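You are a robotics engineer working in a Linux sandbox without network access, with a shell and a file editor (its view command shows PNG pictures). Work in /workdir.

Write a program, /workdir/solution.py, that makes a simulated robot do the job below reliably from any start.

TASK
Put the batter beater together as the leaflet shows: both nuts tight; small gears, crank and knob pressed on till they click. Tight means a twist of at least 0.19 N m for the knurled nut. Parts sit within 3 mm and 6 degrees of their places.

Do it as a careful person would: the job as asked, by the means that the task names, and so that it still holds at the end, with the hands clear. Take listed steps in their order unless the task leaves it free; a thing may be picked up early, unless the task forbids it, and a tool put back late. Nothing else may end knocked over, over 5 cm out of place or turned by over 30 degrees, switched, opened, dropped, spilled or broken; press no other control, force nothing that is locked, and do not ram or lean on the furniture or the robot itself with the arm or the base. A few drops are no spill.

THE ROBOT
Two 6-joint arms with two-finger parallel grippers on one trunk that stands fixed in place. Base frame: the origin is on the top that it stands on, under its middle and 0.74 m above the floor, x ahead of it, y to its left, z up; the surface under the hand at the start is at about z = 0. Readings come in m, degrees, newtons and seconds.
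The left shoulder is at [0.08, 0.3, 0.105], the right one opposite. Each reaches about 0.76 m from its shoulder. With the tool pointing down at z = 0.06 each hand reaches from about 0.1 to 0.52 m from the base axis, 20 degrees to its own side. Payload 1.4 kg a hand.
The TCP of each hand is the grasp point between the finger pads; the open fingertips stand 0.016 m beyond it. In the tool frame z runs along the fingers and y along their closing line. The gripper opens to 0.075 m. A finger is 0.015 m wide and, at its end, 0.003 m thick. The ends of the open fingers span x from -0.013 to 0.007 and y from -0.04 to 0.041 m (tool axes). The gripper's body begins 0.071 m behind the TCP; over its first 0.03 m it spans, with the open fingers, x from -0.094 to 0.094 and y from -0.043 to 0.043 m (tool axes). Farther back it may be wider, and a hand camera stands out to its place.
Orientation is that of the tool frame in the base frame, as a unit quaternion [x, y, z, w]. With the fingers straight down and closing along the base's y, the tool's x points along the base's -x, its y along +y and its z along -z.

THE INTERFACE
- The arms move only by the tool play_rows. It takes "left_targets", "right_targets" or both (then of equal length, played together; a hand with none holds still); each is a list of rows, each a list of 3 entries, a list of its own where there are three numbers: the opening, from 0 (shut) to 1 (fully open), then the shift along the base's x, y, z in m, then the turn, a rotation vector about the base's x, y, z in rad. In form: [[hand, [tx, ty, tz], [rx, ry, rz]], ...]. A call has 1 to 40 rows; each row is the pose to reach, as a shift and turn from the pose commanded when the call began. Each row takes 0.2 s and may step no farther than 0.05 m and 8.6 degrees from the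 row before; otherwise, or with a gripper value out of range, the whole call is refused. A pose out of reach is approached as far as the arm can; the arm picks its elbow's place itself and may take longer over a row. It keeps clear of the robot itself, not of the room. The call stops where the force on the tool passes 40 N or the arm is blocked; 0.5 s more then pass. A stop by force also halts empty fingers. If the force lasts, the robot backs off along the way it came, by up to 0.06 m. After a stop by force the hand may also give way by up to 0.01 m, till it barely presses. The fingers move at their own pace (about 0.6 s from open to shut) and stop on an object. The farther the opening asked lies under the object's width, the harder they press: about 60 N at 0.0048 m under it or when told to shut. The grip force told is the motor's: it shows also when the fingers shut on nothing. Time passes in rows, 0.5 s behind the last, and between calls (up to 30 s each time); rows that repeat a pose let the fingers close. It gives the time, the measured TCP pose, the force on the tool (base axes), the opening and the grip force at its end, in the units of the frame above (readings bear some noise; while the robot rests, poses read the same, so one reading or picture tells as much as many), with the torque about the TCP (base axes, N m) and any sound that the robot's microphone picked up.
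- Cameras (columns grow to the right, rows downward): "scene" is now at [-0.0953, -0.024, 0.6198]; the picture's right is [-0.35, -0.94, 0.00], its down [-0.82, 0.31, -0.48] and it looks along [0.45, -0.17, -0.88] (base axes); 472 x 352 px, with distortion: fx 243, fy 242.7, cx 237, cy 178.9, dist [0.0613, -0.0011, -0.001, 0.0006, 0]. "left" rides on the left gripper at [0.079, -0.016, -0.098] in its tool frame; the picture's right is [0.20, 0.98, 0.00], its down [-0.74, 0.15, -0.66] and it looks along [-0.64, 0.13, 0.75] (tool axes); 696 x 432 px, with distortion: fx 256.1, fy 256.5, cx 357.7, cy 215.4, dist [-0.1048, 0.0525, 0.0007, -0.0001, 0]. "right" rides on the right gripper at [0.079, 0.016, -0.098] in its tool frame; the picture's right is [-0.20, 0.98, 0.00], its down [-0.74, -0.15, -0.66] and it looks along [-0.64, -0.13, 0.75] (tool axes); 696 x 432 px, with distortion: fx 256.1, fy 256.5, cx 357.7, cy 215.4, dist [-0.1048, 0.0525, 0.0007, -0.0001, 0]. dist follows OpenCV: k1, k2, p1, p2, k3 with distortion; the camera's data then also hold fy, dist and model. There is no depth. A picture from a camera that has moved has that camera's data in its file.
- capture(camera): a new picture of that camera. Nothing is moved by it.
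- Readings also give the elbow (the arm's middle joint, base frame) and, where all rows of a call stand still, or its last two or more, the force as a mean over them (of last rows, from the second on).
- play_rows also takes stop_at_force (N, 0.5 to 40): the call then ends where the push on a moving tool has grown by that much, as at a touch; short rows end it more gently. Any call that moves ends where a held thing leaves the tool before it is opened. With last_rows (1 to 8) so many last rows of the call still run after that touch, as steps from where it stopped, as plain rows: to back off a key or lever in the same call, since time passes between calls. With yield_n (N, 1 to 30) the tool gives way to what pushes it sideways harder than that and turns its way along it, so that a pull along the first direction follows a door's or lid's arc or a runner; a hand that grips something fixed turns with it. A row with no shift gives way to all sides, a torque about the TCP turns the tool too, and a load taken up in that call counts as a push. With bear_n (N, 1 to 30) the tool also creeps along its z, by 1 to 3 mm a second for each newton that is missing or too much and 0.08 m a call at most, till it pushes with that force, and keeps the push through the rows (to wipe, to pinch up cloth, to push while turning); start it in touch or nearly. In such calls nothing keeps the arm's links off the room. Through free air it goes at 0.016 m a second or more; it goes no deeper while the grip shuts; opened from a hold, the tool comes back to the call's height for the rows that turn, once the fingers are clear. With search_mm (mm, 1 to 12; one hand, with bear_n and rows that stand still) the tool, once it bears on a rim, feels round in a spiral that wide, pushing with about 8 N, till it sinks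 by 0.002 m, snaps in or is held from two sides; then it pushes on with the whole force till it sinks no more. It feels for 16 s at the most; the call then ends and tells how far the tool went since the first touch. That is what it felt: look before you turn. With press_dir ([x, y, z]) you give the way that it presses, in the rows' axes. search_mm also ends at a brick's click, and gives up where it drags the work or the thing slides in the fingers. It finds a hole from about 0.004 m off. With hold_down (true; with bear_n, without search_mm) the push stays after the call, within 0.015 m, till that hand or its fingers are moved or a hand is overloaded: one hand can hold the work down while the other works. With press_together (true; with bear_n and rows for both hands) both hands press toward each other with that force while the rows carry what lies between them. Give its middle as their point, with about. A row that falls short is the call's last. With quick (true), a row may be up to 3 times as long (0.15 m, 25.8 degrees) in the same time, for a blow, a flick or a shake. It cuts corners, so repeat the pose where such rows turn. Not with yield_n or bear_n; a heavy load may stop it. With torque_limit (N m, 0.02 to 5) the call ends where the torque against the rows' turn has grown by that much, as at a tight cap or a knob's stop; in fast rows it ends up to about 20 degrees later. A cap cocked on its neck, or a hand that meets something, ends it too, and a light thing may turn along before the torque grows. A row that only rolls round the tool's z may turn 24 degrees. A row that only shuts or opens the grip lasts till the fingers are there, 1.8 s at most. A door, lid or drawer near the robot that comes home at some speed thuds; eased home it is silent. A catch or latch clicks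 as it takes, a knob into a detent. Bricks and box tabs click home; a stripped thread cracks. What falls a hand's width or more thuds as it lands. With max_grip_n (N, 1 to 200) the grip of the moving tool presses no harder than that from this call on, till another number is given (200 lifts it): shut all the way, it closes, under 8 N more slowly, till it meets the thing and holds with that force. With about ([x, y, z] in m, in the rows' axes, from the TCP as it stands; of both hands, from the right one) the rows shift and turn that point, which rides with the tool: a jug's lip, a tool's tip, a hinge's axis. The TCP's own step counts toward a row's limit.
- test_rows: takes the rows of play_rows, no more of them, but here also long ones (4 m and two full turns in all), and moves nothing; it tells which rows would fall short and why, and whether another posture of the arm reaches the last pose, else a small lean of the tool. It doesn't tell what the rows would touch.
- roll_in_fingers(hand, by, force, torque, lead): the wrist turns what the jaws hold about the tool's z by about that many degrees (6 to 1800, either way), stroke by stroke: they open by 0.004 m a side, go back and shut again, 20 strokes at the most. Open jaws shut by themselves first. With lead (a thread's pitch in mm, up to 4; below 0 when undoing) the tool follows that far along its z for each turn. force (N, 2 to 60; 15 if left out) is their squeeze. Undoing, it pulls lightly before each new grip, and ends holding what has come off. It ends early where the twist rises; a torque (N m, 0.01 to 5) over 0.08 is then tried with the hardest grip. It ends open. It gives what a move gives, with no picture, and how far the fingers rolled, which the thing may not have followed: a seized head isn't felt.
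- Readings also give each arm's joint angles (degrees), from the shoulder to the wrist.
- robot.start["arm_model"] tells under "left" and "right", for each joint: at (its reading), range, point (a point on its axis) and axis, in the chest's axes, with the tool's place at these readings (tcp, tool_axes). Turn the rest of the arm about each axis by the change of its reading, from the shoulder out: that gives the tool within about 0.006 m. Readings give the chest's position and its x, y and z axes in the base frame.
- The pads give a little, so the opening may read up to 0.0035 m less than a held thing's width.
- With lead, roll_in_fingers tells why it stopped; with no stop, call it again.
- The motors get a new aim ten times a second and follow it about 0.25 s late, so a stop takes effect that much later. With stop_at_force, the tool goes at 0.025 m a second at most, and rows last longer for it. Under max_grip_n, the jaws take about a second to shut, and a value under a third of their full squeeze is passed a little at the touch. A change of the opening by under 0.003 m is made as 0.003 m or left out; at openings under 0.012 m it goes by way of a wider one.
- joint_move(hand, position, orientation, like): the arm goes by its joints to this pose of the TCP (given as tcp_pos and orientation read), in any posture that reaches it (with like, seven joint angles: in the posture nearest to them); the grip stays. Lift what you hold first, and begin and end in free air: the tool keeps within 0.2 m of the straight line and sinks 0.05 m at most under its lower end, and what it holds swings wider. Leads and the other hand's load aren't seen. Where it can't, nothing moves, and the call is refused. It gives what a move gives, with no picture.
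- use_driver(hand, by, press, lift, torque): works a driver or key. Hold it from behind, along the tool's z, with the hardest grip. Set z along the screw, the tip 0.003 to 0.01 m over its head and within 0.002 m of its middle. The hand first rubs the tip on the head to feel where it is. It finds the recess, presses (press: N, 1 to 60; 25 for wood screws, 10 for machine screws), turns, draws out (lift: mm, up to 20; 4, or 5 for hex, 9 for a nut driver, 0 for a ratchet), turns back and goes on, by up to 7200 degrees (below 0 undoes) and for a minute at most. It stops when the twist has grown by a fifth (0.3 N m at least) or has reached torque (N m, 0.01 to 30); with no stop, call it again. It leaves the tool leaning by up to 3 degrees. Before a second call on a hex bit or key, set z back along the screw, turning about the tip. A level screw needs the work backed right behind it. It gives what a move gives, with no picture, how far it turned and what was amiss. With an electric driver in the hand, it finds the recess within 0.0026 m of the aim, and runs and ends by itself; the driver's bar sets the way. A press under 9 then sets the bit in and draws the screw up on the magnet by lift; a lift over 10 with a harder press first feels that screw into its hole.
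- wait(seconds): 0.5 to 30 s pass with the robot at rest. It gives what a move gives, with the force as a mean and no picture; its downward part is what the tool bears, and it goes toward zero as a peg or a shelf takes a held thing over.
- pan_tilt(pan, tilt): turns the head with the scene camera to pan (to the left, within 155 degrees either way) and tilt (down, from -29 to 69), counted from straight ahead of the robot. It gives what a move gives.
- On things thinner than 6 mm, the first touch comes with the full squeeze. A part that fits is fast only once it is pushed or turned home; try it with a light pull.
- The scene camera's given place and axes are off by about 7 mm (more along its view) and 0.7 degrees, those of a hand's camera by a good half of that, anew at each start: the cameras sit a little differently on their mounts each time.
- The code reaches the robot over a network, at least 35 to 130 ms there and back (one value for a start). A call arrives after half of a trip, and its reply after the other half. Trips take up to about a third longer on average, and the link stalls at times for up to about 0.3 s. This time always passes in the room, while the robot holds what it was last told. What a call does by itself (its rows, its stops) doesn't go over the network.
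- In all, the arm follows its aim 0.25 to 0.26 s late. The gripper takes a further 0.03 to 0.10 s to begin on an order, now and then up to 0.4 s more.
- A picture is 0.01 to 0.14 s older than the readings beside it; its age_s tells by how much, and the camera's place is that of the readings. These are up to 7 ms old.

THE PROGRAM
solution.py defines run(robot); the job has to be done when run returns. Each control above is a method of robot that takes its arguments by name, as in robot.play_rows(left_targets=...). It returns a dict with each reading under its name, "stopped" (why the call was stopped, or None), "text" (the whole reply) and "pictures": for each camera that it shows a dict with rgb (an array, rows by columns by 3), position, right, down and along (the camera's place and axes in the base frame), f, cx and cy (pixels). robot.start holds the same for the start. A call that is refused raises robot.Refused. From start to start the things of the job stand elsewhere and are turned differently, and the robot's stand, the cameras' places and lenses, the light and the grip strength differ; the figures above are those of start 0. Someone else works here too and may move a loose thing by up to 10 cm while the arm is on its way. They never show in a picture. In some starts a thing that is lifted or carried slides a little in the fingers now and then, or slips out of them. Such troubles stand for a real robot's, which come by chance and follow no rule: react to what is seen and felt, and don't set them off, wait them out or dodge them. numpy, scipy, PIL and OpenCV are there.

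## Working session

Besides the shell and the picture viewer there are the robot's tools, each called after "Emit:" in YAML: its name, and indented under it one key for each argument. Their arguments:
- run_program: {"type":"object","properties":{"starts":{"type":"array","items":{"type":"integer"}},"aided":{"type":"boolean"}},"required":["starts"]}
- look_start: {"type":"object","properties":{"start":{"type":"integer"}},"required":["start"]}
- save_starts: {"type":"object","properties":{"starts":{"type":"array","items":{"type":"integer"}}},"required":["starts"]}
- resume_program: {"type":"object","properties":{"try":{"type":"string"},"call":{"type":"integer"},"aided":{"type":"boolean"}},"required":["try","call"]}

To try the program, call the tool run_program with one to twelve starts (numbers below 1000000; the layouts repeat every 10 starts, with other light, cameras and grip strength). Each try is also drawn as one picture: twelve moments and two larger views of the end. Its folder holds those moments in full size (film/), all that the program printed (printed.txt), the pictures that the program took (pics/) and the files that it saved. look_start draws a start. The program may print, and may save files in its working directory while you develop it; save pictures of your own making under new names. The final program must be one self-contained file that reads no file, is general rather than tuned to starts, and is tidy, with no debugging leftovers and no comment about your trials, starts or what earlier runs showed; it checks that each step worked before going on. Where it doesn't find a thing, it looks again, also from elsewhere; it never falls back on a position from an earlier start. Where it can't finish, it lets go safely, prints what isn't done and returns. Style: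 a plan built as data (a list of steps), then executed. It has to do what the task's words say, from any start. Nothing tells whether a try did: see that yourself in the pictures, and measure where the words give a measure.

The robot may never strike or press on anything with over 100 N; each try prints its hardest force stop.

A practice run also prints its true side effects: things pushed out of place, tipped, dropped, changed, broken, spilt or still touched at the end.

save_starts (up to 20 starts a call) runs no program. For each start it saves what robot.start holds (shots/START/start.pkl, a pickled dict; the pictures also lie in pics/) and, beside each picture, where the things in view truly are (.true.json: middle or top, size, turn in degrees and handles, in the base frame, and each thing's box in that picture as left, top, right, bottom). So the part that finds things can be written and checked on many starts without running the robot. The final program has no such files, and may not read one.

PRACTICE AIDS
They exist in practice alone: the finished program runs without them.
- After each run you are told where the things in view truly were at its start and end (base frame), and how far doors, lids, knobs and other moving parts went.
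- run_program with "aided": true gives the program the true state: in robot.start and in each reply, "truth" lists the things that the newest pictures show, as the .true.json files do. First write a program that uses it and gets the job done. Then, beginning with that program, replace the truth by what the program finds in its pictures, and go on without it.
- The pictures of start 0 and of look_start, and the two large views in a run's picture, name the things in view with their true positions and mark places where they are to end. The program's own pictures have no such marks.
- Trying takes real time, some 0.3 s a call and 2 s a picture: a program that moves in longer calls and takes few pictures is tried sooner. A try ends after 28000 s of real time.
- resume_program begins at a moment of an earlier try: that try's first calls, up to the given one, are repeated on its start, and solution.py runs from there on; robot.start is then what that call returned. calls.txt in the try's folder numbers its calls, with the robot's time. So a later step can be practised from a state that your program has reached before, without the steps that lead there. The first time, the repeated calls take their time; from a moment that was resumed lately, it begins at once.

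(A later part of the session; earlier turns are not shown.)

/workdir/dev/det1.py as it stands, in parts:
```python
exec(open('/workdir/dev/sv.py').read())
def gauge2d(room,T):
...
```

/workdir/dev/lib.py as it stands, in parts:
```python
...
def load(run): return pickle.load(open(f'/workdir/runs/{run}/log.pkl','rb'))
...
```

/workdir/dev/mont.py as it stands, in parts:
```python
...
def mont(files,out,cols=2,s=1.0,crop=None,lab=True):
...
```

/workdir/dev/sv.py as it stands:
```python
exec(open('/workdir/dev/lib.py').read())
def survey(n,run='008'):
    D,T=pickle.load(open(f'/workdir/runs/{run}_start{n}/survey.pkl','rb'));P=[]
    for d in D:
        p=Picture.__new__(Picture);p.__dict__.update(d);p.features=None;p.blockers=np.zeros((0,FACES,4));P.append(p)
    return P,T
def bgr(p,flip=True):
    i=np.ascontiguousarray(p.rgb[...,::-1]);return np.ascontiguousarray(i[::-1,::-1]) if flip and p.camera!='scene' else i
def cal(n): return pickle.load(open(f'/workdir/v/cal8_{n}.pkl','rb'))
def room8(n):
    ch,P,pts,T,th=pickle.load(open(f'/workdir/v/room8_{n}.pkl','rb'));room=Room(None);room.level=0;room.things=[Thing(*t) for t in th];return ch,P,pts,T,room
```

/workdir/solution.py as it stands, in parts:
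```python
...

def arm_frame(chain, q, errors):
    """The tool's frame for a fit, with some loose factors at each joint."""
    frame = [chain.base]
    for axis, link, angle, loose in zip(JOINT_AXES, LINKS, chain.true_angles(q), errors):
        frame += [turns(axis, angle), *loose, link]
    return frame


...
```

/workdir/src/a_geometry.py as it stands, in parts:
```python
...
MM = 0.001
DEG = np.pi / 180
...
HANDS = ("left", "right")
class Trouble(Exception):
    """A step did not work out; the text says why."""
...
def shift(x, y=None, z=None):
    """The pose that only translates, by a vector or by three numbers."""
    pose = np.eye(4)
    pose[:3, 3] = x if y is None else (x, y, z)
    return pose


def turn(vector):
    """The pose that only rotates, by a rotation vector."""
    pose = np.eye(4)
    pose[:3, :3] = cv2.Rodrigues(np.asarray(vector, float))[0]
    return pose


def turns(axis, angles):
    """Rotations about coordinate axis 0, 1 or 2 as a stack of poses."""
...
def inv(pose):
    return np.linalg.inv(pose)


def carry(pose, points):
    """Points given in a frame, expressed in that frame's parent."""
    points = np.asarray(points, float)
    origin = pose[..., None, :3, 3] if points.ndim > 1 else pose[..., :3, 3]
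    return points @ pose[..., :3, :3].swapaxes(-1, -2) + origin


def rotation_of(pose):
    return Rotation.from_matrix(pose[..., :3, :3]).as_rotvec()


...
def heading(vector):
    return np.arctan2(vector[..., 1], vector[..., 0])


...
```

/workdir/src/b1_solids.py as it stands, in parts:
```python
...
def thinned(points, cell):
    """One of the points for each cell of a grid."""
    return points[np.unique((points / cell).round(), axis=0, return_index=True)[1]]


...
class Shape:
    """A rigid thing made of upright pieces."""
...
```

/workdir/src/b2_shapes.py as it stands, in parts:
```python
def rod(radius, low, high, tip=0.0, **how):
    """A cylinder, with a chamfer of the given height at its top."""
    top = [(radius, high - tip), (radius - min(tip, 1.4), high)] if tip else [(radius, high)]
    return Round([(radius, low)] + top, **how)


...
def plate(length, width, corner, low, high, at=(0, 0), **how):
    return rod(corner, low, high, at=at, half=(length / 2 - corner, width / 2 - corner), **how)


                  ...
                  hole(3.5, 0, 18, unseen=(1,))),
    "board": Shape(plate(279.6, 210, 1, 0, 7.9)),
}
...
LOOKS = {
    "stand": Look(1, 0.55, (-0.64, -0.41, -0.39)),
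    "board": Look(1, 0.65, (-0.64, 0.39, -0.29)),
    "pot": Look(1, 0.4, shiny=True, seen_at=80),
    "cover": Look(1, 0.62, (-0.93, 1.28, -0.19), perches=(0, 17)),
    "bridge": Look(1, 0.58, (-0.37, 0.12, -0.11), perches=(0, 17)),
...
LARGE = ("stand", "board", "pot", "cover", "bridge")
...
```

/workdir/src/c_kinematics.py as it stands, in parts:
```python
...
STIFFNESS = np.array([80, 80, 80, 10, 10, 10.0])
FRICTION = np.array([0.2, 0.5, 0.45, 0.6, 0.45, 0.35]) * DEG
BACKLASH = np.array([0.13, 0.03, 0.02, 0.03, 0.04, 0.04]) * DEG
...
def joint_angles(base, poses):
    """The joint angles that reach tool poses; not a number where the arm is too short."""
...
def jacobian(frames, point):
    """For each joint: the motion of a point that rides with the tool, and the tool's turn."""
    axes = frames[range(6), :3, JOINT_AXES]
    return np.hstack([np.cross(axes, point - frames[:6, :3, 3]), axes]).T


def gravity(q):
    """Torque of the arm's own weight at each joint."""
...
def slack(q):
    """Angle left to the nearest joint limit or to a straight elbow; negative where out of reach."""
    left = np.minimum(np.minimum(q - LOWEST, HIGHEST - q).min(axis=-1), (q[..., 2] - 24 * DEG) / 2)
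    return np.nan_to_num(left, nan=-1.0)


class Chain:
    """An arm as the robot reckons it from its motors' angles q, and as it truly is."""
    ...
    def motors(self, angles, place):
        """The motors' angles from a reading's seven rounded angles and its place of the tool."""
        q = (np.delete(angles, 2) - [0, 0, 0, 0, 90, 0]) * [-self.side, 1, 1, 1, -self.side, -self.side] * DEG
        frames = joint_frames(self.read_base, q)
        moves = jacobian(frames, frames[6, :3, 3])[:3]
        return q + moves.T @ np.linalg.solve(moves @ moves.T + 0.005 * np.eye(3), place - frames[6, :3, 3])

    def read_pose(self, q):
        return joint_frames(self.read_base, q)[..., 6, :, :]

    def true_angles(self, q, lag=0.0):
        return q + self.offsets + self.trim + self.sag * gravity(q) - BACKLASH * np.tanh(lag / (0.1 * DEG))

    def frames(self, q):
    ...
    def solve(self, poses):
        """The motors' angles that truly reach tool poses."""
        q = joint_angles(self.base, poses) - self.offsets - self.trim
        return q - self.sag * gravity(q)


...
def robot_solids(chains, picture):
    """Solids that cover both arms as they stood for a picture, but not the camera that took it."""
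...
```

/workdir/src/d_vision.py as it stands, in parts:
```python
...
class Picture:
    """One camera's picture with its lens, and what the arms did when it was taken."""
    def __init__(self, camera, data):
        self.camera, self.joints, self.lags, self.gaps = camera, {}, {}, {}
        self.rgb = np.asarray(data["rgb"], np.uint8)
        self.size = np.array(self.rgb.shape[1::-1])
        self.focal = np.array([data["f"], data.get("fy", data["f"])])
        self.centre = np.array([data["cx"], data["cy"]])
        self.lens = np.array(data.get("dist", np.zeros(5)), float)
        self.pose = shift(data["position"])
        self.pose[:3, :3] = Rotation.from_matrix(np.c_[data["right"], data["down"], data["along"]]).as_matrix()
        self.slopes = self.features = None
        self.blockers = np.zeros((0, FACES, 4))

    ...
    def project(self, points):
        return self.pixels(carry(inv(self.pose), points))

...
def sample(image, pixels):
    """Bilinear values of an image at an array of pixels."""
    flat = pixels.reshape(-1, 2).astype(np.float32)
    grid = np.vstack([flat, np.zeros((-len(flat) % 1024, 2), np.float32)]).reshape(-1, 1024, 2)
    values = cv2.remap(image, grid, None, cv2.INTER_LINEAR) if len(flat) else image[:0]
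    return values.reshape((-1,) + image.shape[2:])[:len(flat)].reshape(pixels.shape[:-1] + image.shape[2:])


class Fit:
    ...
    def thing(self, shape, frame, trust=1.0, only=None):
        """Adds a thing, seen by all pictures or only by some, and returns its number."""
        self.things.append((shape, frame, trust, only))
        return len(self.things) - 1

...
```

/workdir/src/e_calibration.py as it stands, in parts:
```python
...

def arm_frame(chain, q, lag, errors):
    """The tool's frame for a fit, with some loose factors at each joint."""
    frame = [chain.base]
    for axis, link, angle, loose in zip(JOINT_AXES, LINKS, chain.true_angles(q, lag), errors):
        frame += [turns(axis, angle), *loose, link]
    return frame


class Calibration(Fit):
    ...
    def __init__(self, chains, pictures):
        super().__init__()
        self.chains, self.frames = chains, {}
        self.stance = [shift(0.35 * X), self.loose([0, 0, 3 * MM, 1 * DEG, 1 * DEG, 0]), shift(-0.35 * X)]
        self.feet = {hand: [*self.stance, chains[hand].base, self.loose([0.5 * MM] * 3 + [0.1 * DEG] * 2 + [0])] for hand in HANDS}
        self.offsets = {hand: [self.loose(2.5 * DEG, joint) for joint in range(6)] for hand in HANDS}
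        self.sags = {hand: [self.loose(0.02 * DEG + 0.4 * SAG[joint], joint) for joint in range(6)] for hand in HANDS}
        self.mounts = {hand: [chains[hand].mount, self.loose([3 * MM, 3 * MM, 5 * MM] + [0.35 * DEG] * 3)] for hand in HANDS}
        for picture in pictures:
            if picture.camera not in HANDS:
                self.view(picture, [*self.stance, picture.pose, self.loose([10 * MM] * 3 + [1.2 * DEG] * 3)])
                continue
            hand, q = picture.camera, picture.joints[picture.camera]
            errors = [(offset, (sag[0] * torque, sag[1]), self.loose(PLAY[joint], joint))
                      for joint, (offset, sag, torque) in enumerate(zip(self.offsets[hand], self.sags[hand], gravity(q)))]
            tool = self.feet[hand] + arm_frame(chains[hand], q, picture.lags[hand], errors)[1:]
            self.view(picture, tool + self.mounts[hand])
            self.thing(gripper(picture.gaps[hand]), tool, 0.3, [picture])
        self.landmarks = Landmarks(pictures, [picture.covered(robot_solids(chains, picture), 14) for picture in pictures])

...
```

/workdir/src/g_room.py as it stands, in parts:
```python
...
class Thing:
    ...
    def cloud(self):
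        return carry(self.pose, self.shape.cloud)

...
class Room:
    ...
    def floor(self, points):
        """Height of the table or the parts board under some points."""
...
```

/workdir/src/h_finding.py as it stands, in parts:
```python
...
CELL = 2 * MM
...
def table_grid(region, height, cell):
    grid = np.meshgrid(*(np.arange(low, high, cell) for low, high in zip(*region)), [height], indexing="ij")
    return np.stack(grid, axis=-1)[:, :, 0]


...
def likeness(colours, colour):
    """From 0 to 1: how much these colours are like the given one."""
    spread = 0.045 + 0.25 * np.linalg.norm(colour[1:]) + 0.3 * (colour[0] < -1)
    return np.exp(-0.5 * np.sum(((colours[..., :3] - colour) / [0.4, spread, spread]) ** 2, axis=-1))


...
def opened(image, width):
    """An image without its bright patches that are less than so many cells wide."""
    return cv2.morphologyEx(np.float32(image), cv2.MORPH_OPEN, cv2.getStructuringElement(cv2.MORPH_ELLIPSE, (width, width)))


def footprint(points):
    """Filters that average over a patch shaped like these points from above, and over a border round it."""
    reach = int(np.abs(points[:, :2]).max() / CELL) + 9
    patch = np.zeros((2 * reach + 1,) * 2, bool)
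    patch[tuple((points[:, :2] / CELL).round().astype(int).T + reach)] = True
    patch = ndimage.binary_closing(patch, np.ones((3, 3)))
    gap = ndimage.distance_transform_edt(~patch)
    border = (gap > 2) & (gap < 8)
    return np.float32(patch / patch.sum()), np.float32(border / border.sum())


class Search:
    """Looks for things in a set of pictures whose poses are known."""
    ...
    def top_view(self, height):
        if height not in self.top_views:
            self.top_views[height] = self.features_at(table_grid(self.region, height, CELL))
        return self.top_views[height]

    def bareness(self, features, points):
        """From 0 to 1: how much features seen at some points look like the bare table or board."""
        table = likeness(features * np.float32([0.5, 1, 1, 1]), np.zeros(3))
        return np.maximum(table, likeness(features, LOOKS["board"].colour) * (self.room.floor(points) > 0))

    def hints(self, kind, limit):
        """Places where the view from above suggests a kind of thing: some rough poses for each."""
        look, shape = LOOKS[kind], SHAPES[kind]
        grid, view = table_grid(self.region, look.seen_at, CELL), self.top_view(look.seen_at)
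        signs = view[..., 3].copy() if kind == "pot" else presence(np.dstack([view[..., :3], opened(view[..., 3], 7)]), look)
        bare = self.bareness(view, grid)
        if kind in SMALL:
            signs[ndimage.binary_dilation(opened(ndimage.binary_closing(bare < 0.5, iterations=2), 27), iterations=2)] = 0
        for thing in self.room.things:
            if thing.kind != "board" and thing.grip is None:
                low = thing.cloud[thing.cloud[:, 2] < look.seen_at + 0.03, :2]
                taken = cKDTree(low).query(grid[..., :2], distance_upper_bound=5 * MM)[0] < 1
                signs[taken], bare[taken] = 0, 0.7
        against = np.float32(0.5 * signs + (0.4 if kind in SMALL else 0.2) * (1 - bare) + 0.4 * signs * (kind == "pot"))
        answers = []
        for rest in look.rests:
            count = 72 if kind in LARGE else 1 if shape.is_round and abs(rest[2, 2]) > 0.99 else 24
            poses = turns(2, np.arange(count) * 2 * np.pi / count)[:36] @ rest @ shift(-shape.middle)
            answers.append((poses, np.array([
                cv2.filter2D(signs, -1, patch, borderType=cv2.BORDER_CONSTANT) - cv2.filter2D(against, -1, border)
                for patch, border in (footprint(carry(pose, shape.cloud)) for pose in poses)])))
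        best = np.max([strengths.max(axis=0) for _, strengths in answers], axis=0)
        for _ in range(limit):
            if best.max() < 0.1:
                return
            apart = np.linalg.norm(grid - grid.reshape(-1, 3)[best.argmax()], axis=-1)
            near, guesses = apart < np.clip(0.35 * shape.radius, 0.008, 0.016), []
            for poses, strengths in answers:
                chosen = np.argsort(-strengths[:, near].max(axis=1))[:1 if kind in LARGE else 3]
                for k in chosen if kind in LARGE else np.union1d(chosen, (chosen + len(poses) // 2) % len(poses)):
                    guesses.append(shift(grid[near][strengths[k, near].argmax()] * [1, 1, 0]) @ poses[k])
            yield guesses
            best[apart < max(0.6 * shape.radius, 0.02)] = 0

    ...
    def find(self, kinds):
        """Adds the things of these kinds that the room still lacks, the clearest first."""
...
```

View /workdir/v/a.png

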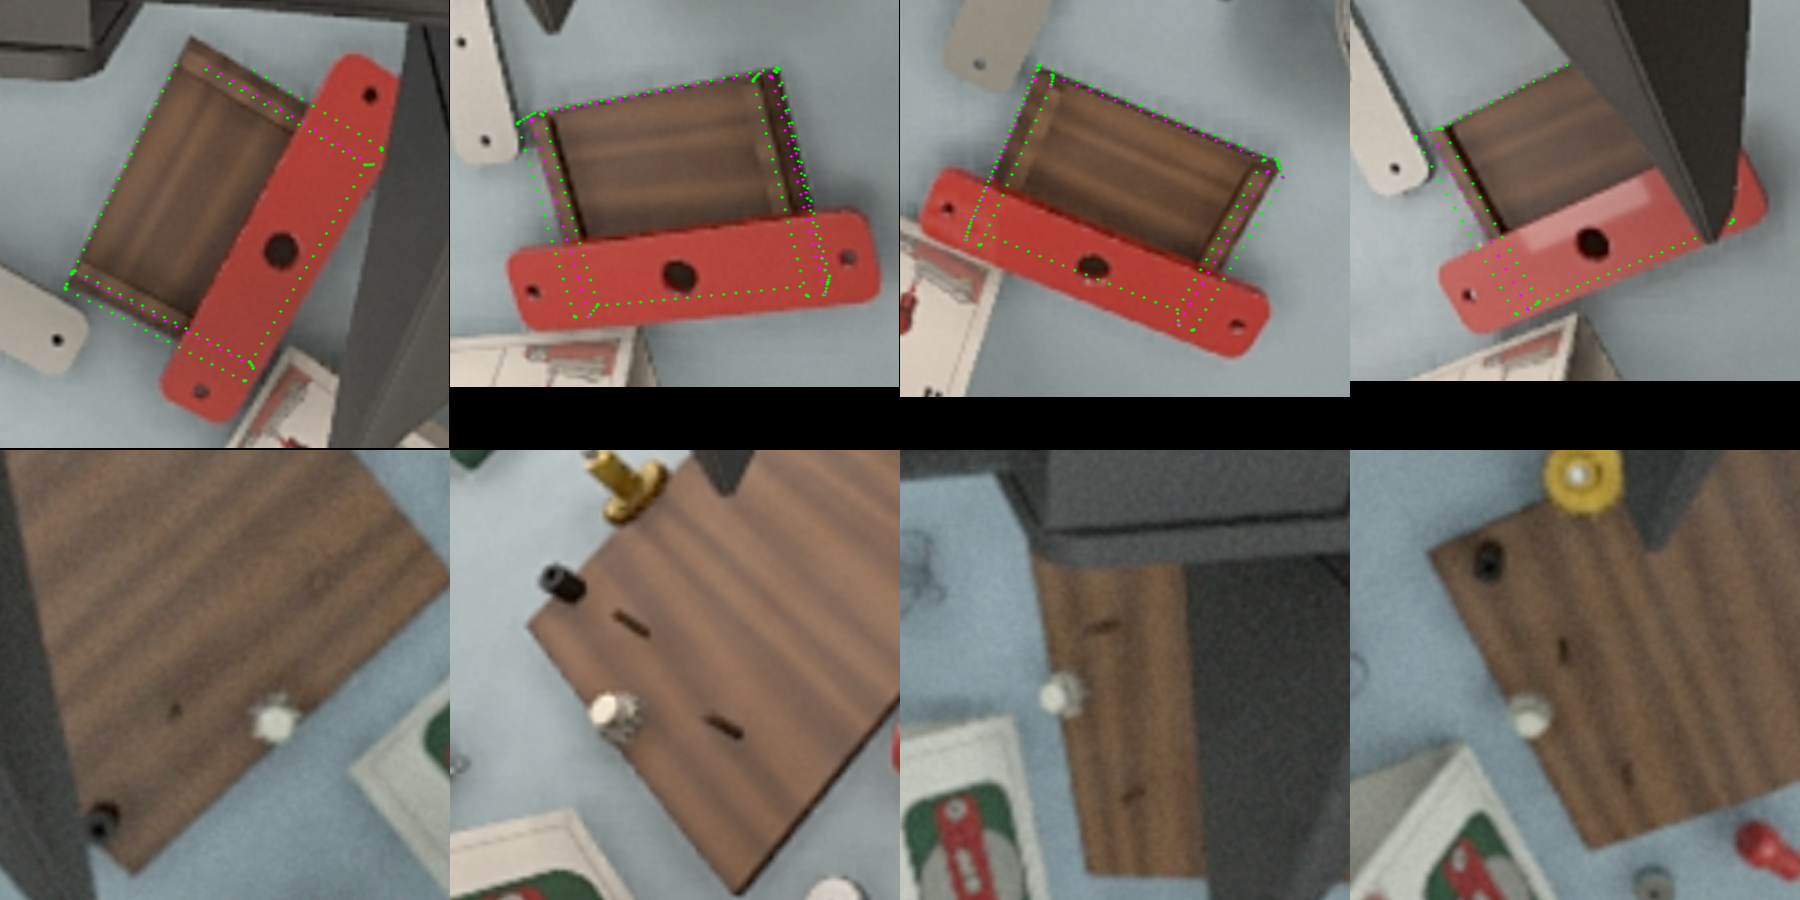

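```bash
cd /workdir && python3 - <<'EOF'
s=open('src/b2_shapes.py').read()
s=s.replace('''"board": Shape(plate(279.6, 210, 1, 0, 7.9)),''','''"board": Shape(plate(279.6, 210, 1, 0, 7.9), *(rod(2.3, 7.9, 36, at=(96, y)) for y in (-30, 55))),''')
open('src/b2_shapes.py','w').write(s)

s=open('src/c_kinematics.py').read()
s=s.replace('''    def true_angles(self, q, lag=0.0):
        return q + self.offsets + self.trim + self.sag * gravity(q) - BACKLASH * np.tanh(lag / (0.1 * DEG))
''','''    def true_angles(self, q):
        return q + self.offsets + self.trim + self.sag * gravity(q)
''')
open('src/c_kinematics.py','w').write(s)
s=open('src/e_calibration.py').read()
s=s.replace("def arm_frame(chain, q, lag, errors)","def arm_frame(chain, q, errors)").replace("chain.true_angles(q, lag)","chain.true_angles(q)").replace("q, picture.lags[hand], errors","q, errors")
open('src/e_calibration.py','w').write(s)
s=open('src/d_vision.py').read()
s=s.replace("self.camera, self.joints, self.lags, self.gaps = camera, {}, {}, {}","self.camera, self.joints, self.gaps = camera, {}, {}")
open('src/d_vision.py','w').write(s)
s=open('dev/sv.py').read()
s=s.replace("p.features=None;","p.features=None;p.joints={h:q-BACKLASH*np.tanh(p.lags[h]/(.1*DEG)) if hasattr(p,'lags') else q for h,q in p.joints.items()};",1)
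open('dev/sv.py','w').write(s)

s=open('src/h_finding.py').read()
s=s.replace("poses = turns(2, np.arange(count) * 2 * np.pi / count)[:36] @","poses = turns(2, np.arange(count) * 2 * np.pi / count) @").replace("count = 72 if kind in LARGE","count = 48 if kind in LARGE")
s=s.replace('''                for k in chosen if kind in LARGE else np.union1d(chosen, (chosen + len(poses) // 2) % len(poses)):
''','''                for k in np.union1d(chosen, (chosen + len(poses) // 2) % len(poses)):
''')
s=s.replace('''            signs[ndimage.binary_dilation(opened(ndimage.binary_closing(bare < 0.5, iterations=2), 27), iterations=2)] = 0
''','''            signs[bulky(bare)] = 0
''')
s=s.replace('''def footprint''','''def bulky(bare):
    """The cells of a view from above that belong to something much larger than a small part."""
    return ndimage.binary_dilation(opened(ndimage.binary_closing(bare < 0.5, iterations=2), 27), iterations=2)


def footprint''')
s+='''
    def clutter(self, landmarks):
        """Points on all that stands on the table besides the things that were found."""
        grid, view = table_grid(self.region, 12 * MM, CELL), self.top_view(12 * MM)
        taken = (bulky(self.bareness(view, grid)) & (self.room.floor(grid) == 0))[::3, ::3]
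        feet, brown = grid[::3, ::3][taken] * [1, 1, 0], likeness(view, LOOKS["board"].colour)[::3, ::3][taken] > 0.4
        apart = cKDTree(np.vstack([thing.cloud[:, :2] for thing in self.room.things])).query(feet[:, :2])[0]
        sheet = leaflet_plane(landmarks)
        rise = (feet[:, 0] - sheet[0] - sheet[1] * feet[:, 1]) / sheet[2]
        slopes = [feet + height * Z + (height - rise)[:, None] * sheet[2] * X for height in np.arange(0, 0.28, 0.007)]
        leaflets = np.vstack([slope[(rise > 0) & (rise < 0.04)] for slope in slopes] + [feet[rise > 0] + rise[rise > 0, None] * Z])
        columns = feet[(apart > 0.03) & (rise < -0.02), None] + np.arange(0.02, 0.11, 0.01)[:, None] * Z
        free = np.zeros(columns.shape[:2])
        for picture in self.pictures:
            bare = np.maximum(likeness(picture.features * np.float32([0.5, 1, 1, 1]), np.zeros(3)),
                              likeness(picture.features, LOOKS["board"].colour))
            free += sample(opened(bare > 0.5, 5), picture.project(columns)) > 0.5
        return thinned(np.vstack([feet[brown & (rise < 0)] + LEVELS[2] * Z, leaflets, columns[free < 2]]), 6 * MM)


def leaflet_plane(landmarks):
    """The leaning leaflets' face as a, b and c in x = a + b y + c z."""
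    high = landmarks[(landmarks[:, 2] > 0.03) & (landmarks[:, 0] > 0.45)]
    if len(high) < 30:
        return np.array([9, 0, 1])
    terms, weights = np.c_[np.ones(len(high)), high[:, 1:]], np.ones(len(high))
    for spread in np.geomspace(0.03, 0.002, 8):
        plane = np.linalg.lstsq(terms * weights[:, None], high[:, 0] * weights, rcond=None)[0]
        weights = 1 / (1 + ((terms @ plane - high[:, 0]) / spread) ** 2)
    return plane
'''
open('src/h_finding.py','w').write(s)
EOF
cat > src/f_robot.py <<'EOF'


# ---------------------------------------------------------------- driving the robot

WIDEST = 0.075
STICKING = FRICTION + BACKLASH
SCATTER = 0.1 * DEG
JOINT_SETS = [np.array(chosen) for chosen in itertools.product((False, True), repeat=6)]


class Arm:
    """One arm: where its motors are, where they were told to go, and what it holds."""

    def __init__(self, rig, hand):
        self.rig, self.hand, self.chain = rig, hand, Chain(hand)
        self.load, self.opening, self.bias = None, 1.0, np.array([0, 0.15, 0, 0, 0, 0]) * DEG
        self.read(rig.robot.start)
        self.aim = self.motors
        self.lens = Picture(hand, rig.robot.start["pictures"][hand])
        self.camera_drift = carry(self.lens.pose, inv(self.chain.read_mount)[:3, 3]) - rig.robot.start[hand + "_tcp_pos"]

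    def read(self, reply):
        self.motors = self.chain.motors(reply[self.hand + "_joint angles"], reply[self.hand + "_tcp_pos"])
        self.gap = reply[self.hand + "_finger_gap"]

    @property
    def q(self):
        """The motors' angles less the gears' backlash."""
        return self.motors - BACKLASH * np.tanh((self.aim - self.motors) / (0.1 * DEG))

    @property
    def tool(self):
        return self.chain.tool(self.q)

    def mirrored(self, degrees):
        """This arm's joint vector for one that is given for the right arm."""
        return np.array(degrees) * DEG * np.where([1, 0, 0, 0, 1, 1], -self.chain.side, 1)

    def strain(self, q, point, force, torque=(0, 0, 0)):
        """How far the motors must be aimed beyond q to exert a force at a point of the tool's frame, and a torque."""
        frames = self.chain.frames(q)
        return jacobian(frames, carry(frames[6], point)).T @ np.r_[force, torque] / STIFFNESS

    def droop(self, q):
        """How far the joints hang behind their aim from the load, apart from friction."""
        if not self.load:
            return self.bias
        return self.bias + self.strain(q, carry(self.load.grip, self.load.shape.middle), PARTS[self.load.kind].weight * Z)

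    def rows_through(self, path, pace):
        """Joint vectors along a path, close enough together to be rows."""
        aims = [self.aim]
        for end in path:
            start = aims[-1]
            poses = self.chain.read_pose(np.linspace(start, end, 9))
            steps = np.linalg.norm(np.diff(poses[:, :3, 3], axis=0), axis=1) / 0.047
            swings = np.linalg.norm(rotation_of(inv(poses[:-1]) @ poses[1:]), axis=1) / (8.2 * DEG)
            count = 8 * max(steps.max(), swings.max(), np.abs(end - start).max() / (80 * DEG)) / pace
            aims += list(np.linspace(start, end, 2 + int(count))[1:])
        return aims[1:]

    def play(self, path, pace=1.0, **options):
        """Aims the motors at one joint vector after another."""
        aims = self.rows_through(path, pace)
        for first in range(0, len(aims), 40):
            start, some = self.chain.read_pose(self.aim), np.array(aims[first:first + 40])
            rows = [[self.opening, (pose[:3, 3] - start[:3, 3]).tolist(), rotation_of(pose @ inv(start)).tolist()]
                    for pose in self.chain.read_pose(some)]
            stopped = self.rig.call("play_rows", **{self.hand + "_targets": rows}, **options)["stopped"]
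            self.aim = self.motors if stopped else some[-1]
            if stopped:
                raise Trouble(f"the {self.hand} arm was stopped: {stopped}")

    def move(self, path, pace=1.0, free=True):
        """Takes the joints through a path, leading each by its friction; in free air this also learns their bias."""
        aims, last, sense = [], self.q, np.zeros(6)
        lead = np.clip(self.aim - last - self.droop(last), -STICKING, STICKING)
        for q in path:
            sense = np.sign(q - last) * (np.abs(q - last) > 0.02 * DEG)
            lead, last = np.where(sense == 0, lead, sense * STICKING), q
            aims.append(q + lead + self.droop(q))
        self.play(aims, pace)
        if free:
            self.bias = self.bias + 0.6 * np.abs(sense) * np.clip(last - self.q, -0.6 * DEG, 0.6 * DEG)

    def line(self, pose, stride=0.012, free=True):
        """Moves the tool straight to a pose, by about a stride in each row."""
        start = self.tool
        step, swing = pose[:3, 3] - start[:3, 3], rotation_of(inv(start) @ pose)
        count = 1 + int((np.linalg.norm(step) + 0.1 * np.linalg.norm(swing)) / stride)
        path = self.chain.solve(np.array([shift(share * step) @ start @ turn(share * swing)
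                                          for share in np.arange(1, count + 1) / count]))
        if (slack(path) < 0).any():
            raise Trouble(f"the {self.hand} arm cannot go straight to where it is needed")
        self.move(path, free=free)

    def settle(self, pose, point, lever, tolerance):
        """Brings a point of the tool's frame to where the pose has it, moving as few joints as will do.

        The tool's turn counts as if at the end of the lever; the height counts half.
        """
        weights = np.array([1, 1, 0.5, lever, lever, lever])
        for _ in range(6):
            frames = self.chain.frames(self.q)
            here = carry(frames[6], point)
            error = weights * np.r_[carry(pose, point) - here, rotation_of(pose @ inv(frames[6]))]
            if np.linalg.norm(error) < tolerance:
                return
            moves, options = weights[:, None] * jacobian(frames, here), []
            for chosen in JOINT_SETS[1:]:
                step = np.zeros(6)
                step[chosen] = np.linalg.solve(moves[:, chosen].T @ moves[:, chosen] + 1e-5 * np.eye(chosen.sum()),
                                               moves[:, chosen].T @ error)
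                options.append((np.sum((moves @ step - error) ** 2) + 0.3 * np.sum((SCATTER * moves[:, chosen]) ** 2), step))
            self.move([self.q + min(options, key=lambda option: option[0])[1]])

    def set_gap(self, gap):
        self.opening = float(np.clip(gap / WIDEST, 0, 1))
        self.play([self.aim] * 2)


class Rig:
    """The robot with its two arms and its cameras."""

    def __init__(self, robot):
        self.robot, self.heard = robot, ""
        self.arms = {hand: Arm(self, hand) for hand in HANDS}
        self.chains = {hand: arm.chain for hand, arm in self.arms.items()}

    def call(self, control, **arguments):
        try:
            reply = getattr(self.robot, control)(**arguments)
        except self.robot.Refused as refusal:
            raise Trouble(f"the robot refused {control}: {refusal}") from refusal
        self.heard += reply["text"]
        for arm in self.arms.values():
            if arm.hand + "_tcp_pos" in reply:
                arm.read(reply)
        return reply

    def other(self, arm):
        return next(other for other in self.arms.values() if other is not arm)

    def capture(self, camera):
        picture = Picture(camera, self.call("capture", camera=camera)["pictures"][camera])
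        if camera in HANDS:
            arm = self.arms[camera]
            arm.motors = joint_angles(arm.chain.read_base, shift(-arm.camera_drift) @ picture.pose @ inv(arm.chain.read_mount))
            picture.pose = arm.tool @ arm.chain.mount
        picture.joints = {hand: arm.q for hand, arm in self.arms.items()}
        picture.gaps = {hand: arm.gap for hand, arm in self.arms.items()}
        picture.blockers = robot_solids(self.chains, picture)
        return picture
EOF
cat > dev/clut.py <<'EOF'
exec(open('/workdir/dev/sv.py').read())
ims=[]
for n in map(int,sys.argv[1:]):
    ch,P,pts,T,room=room8(n);room.things=[t for t in room.things if t.kind!='board'];S=Search(room,P);S.find(['board']);t0=time.time();c=S.clutter(pts);print(n,len(c),time.time()-t0,leaflet_plane(pts),heading(room.first('board').pose[:3,0])/DEG)
    im=np.zeros((450,950,3),np.uint8)
    for q,col in [(c[np.argsort(c[:,2])],None)]+[(t.cloud,(255,255,255)) for t in room.things]:
        for p in q:cv2.circle(im,(int((.64-p[1])*700),int((.68-p[0])*700)),1 if col is None else 0,col or cv2.applyColorMap(np.uint8([[min(255,p[2]*2000)]]),cv2.COLORMAP_JET)[0,0].tolist(),-1)
    ims.append(im)
mont(ims,'v/a.png',2,1)
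EOF
python3 dev/clut.py 0 6 7 8
```

```text
0 20338 0.5694694519042969 [ 0.536 -0.027  0.58 ] 0.16630751047213838
6 17903 0.6257731914520264 [0.545 0.003 0.581] -0.5971228675873591
7 12824 0.649817705154419 [0.546 0.047 0.578] -2.627065577026705
8 14996 0.6340732574462891 [0.547 0.046 0.576] -2.2521011656756054
```

View /workdir/v/a.png

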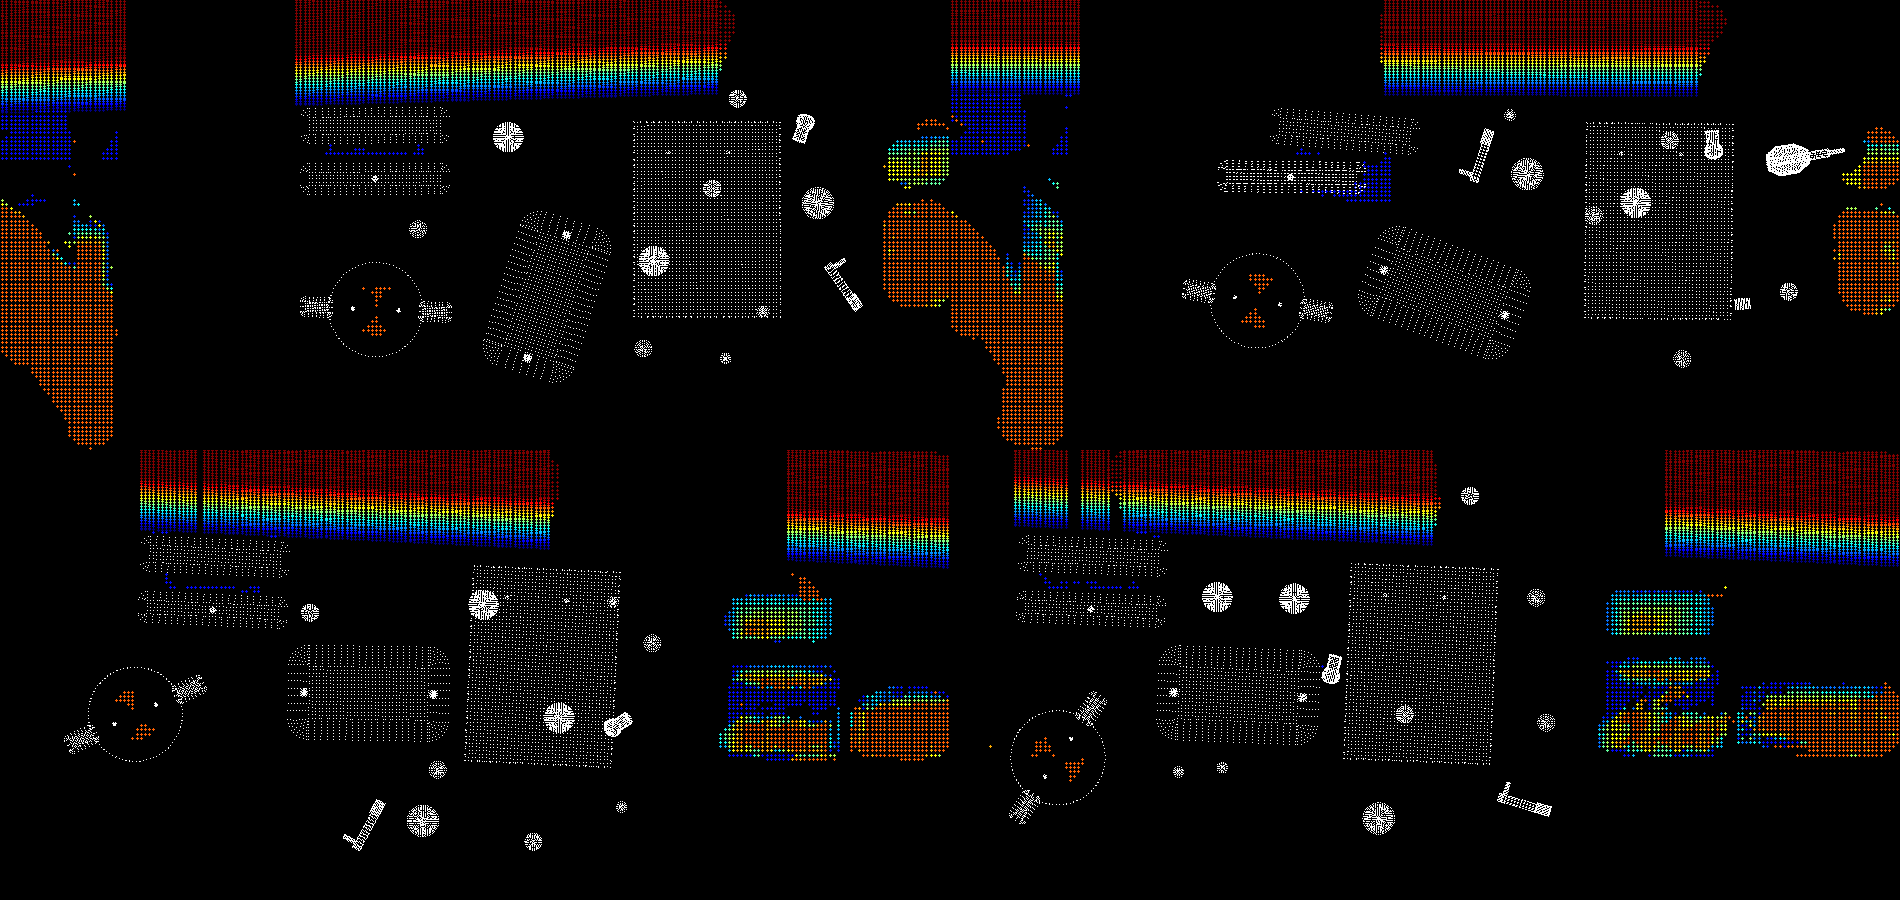

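```bash
cd /workdir && wc -l src/*.py dev/*.py && cat dev/build.sh
```

```text
    91 src/a_geometry.py
   230 src/b1_solids.py
    76 src/b2_shapes.py
   133 src/c_kinematics.py
   244 src/d_vision.py
   139 src/e_calibration.py
   153 src/f_robot.py
   171 src/g_room.py
   221 src/h_finding.py
    14 dev/an4.py
    36 dev/anchor.py
    44 dev/ba.py
    57 dev/base0.py
    19 dev/busy.py
     8 dev/cal8.py
    16 dev/cam0.py
     9 dev/clut.py
    31 dev/col.py
    33 dev/cover.py
    32 dev/det1.py
    16 dev/det2.py
    13 dev/det3.py
    24 dev/ex1.py
    29 dev/ex2.py
    30 dev/ex3.py
    24 dev/ex4.py
    12 dev/ex5.py
    40 dev/ex6.py
    14 dev/families.py
    43 dev/fitfinger.py
    23 dev/fitk.py
    46 dev/fitk2.py
    29 dev/fitk3.py
    25 dev/fitk4.py
    43 dev/fitshape.py
    13 dev/gauge.py
    33 dev/kin.py
    94 dev/lib.py
    17 dev/mont.py
     8 dev/prep0.py
    55 dev/sfm.py
    15 dev/show.py
    11 dev/showfit.py
    11 dev/sv.py
    12 dev/zoom.py
  2437 total
#!/bin/bash
# build.sh [extra dev files...] -> solution.py
cd /workdir; cat src/*.py "$@" > solution.py; python3 -m py_compile solution.py
```

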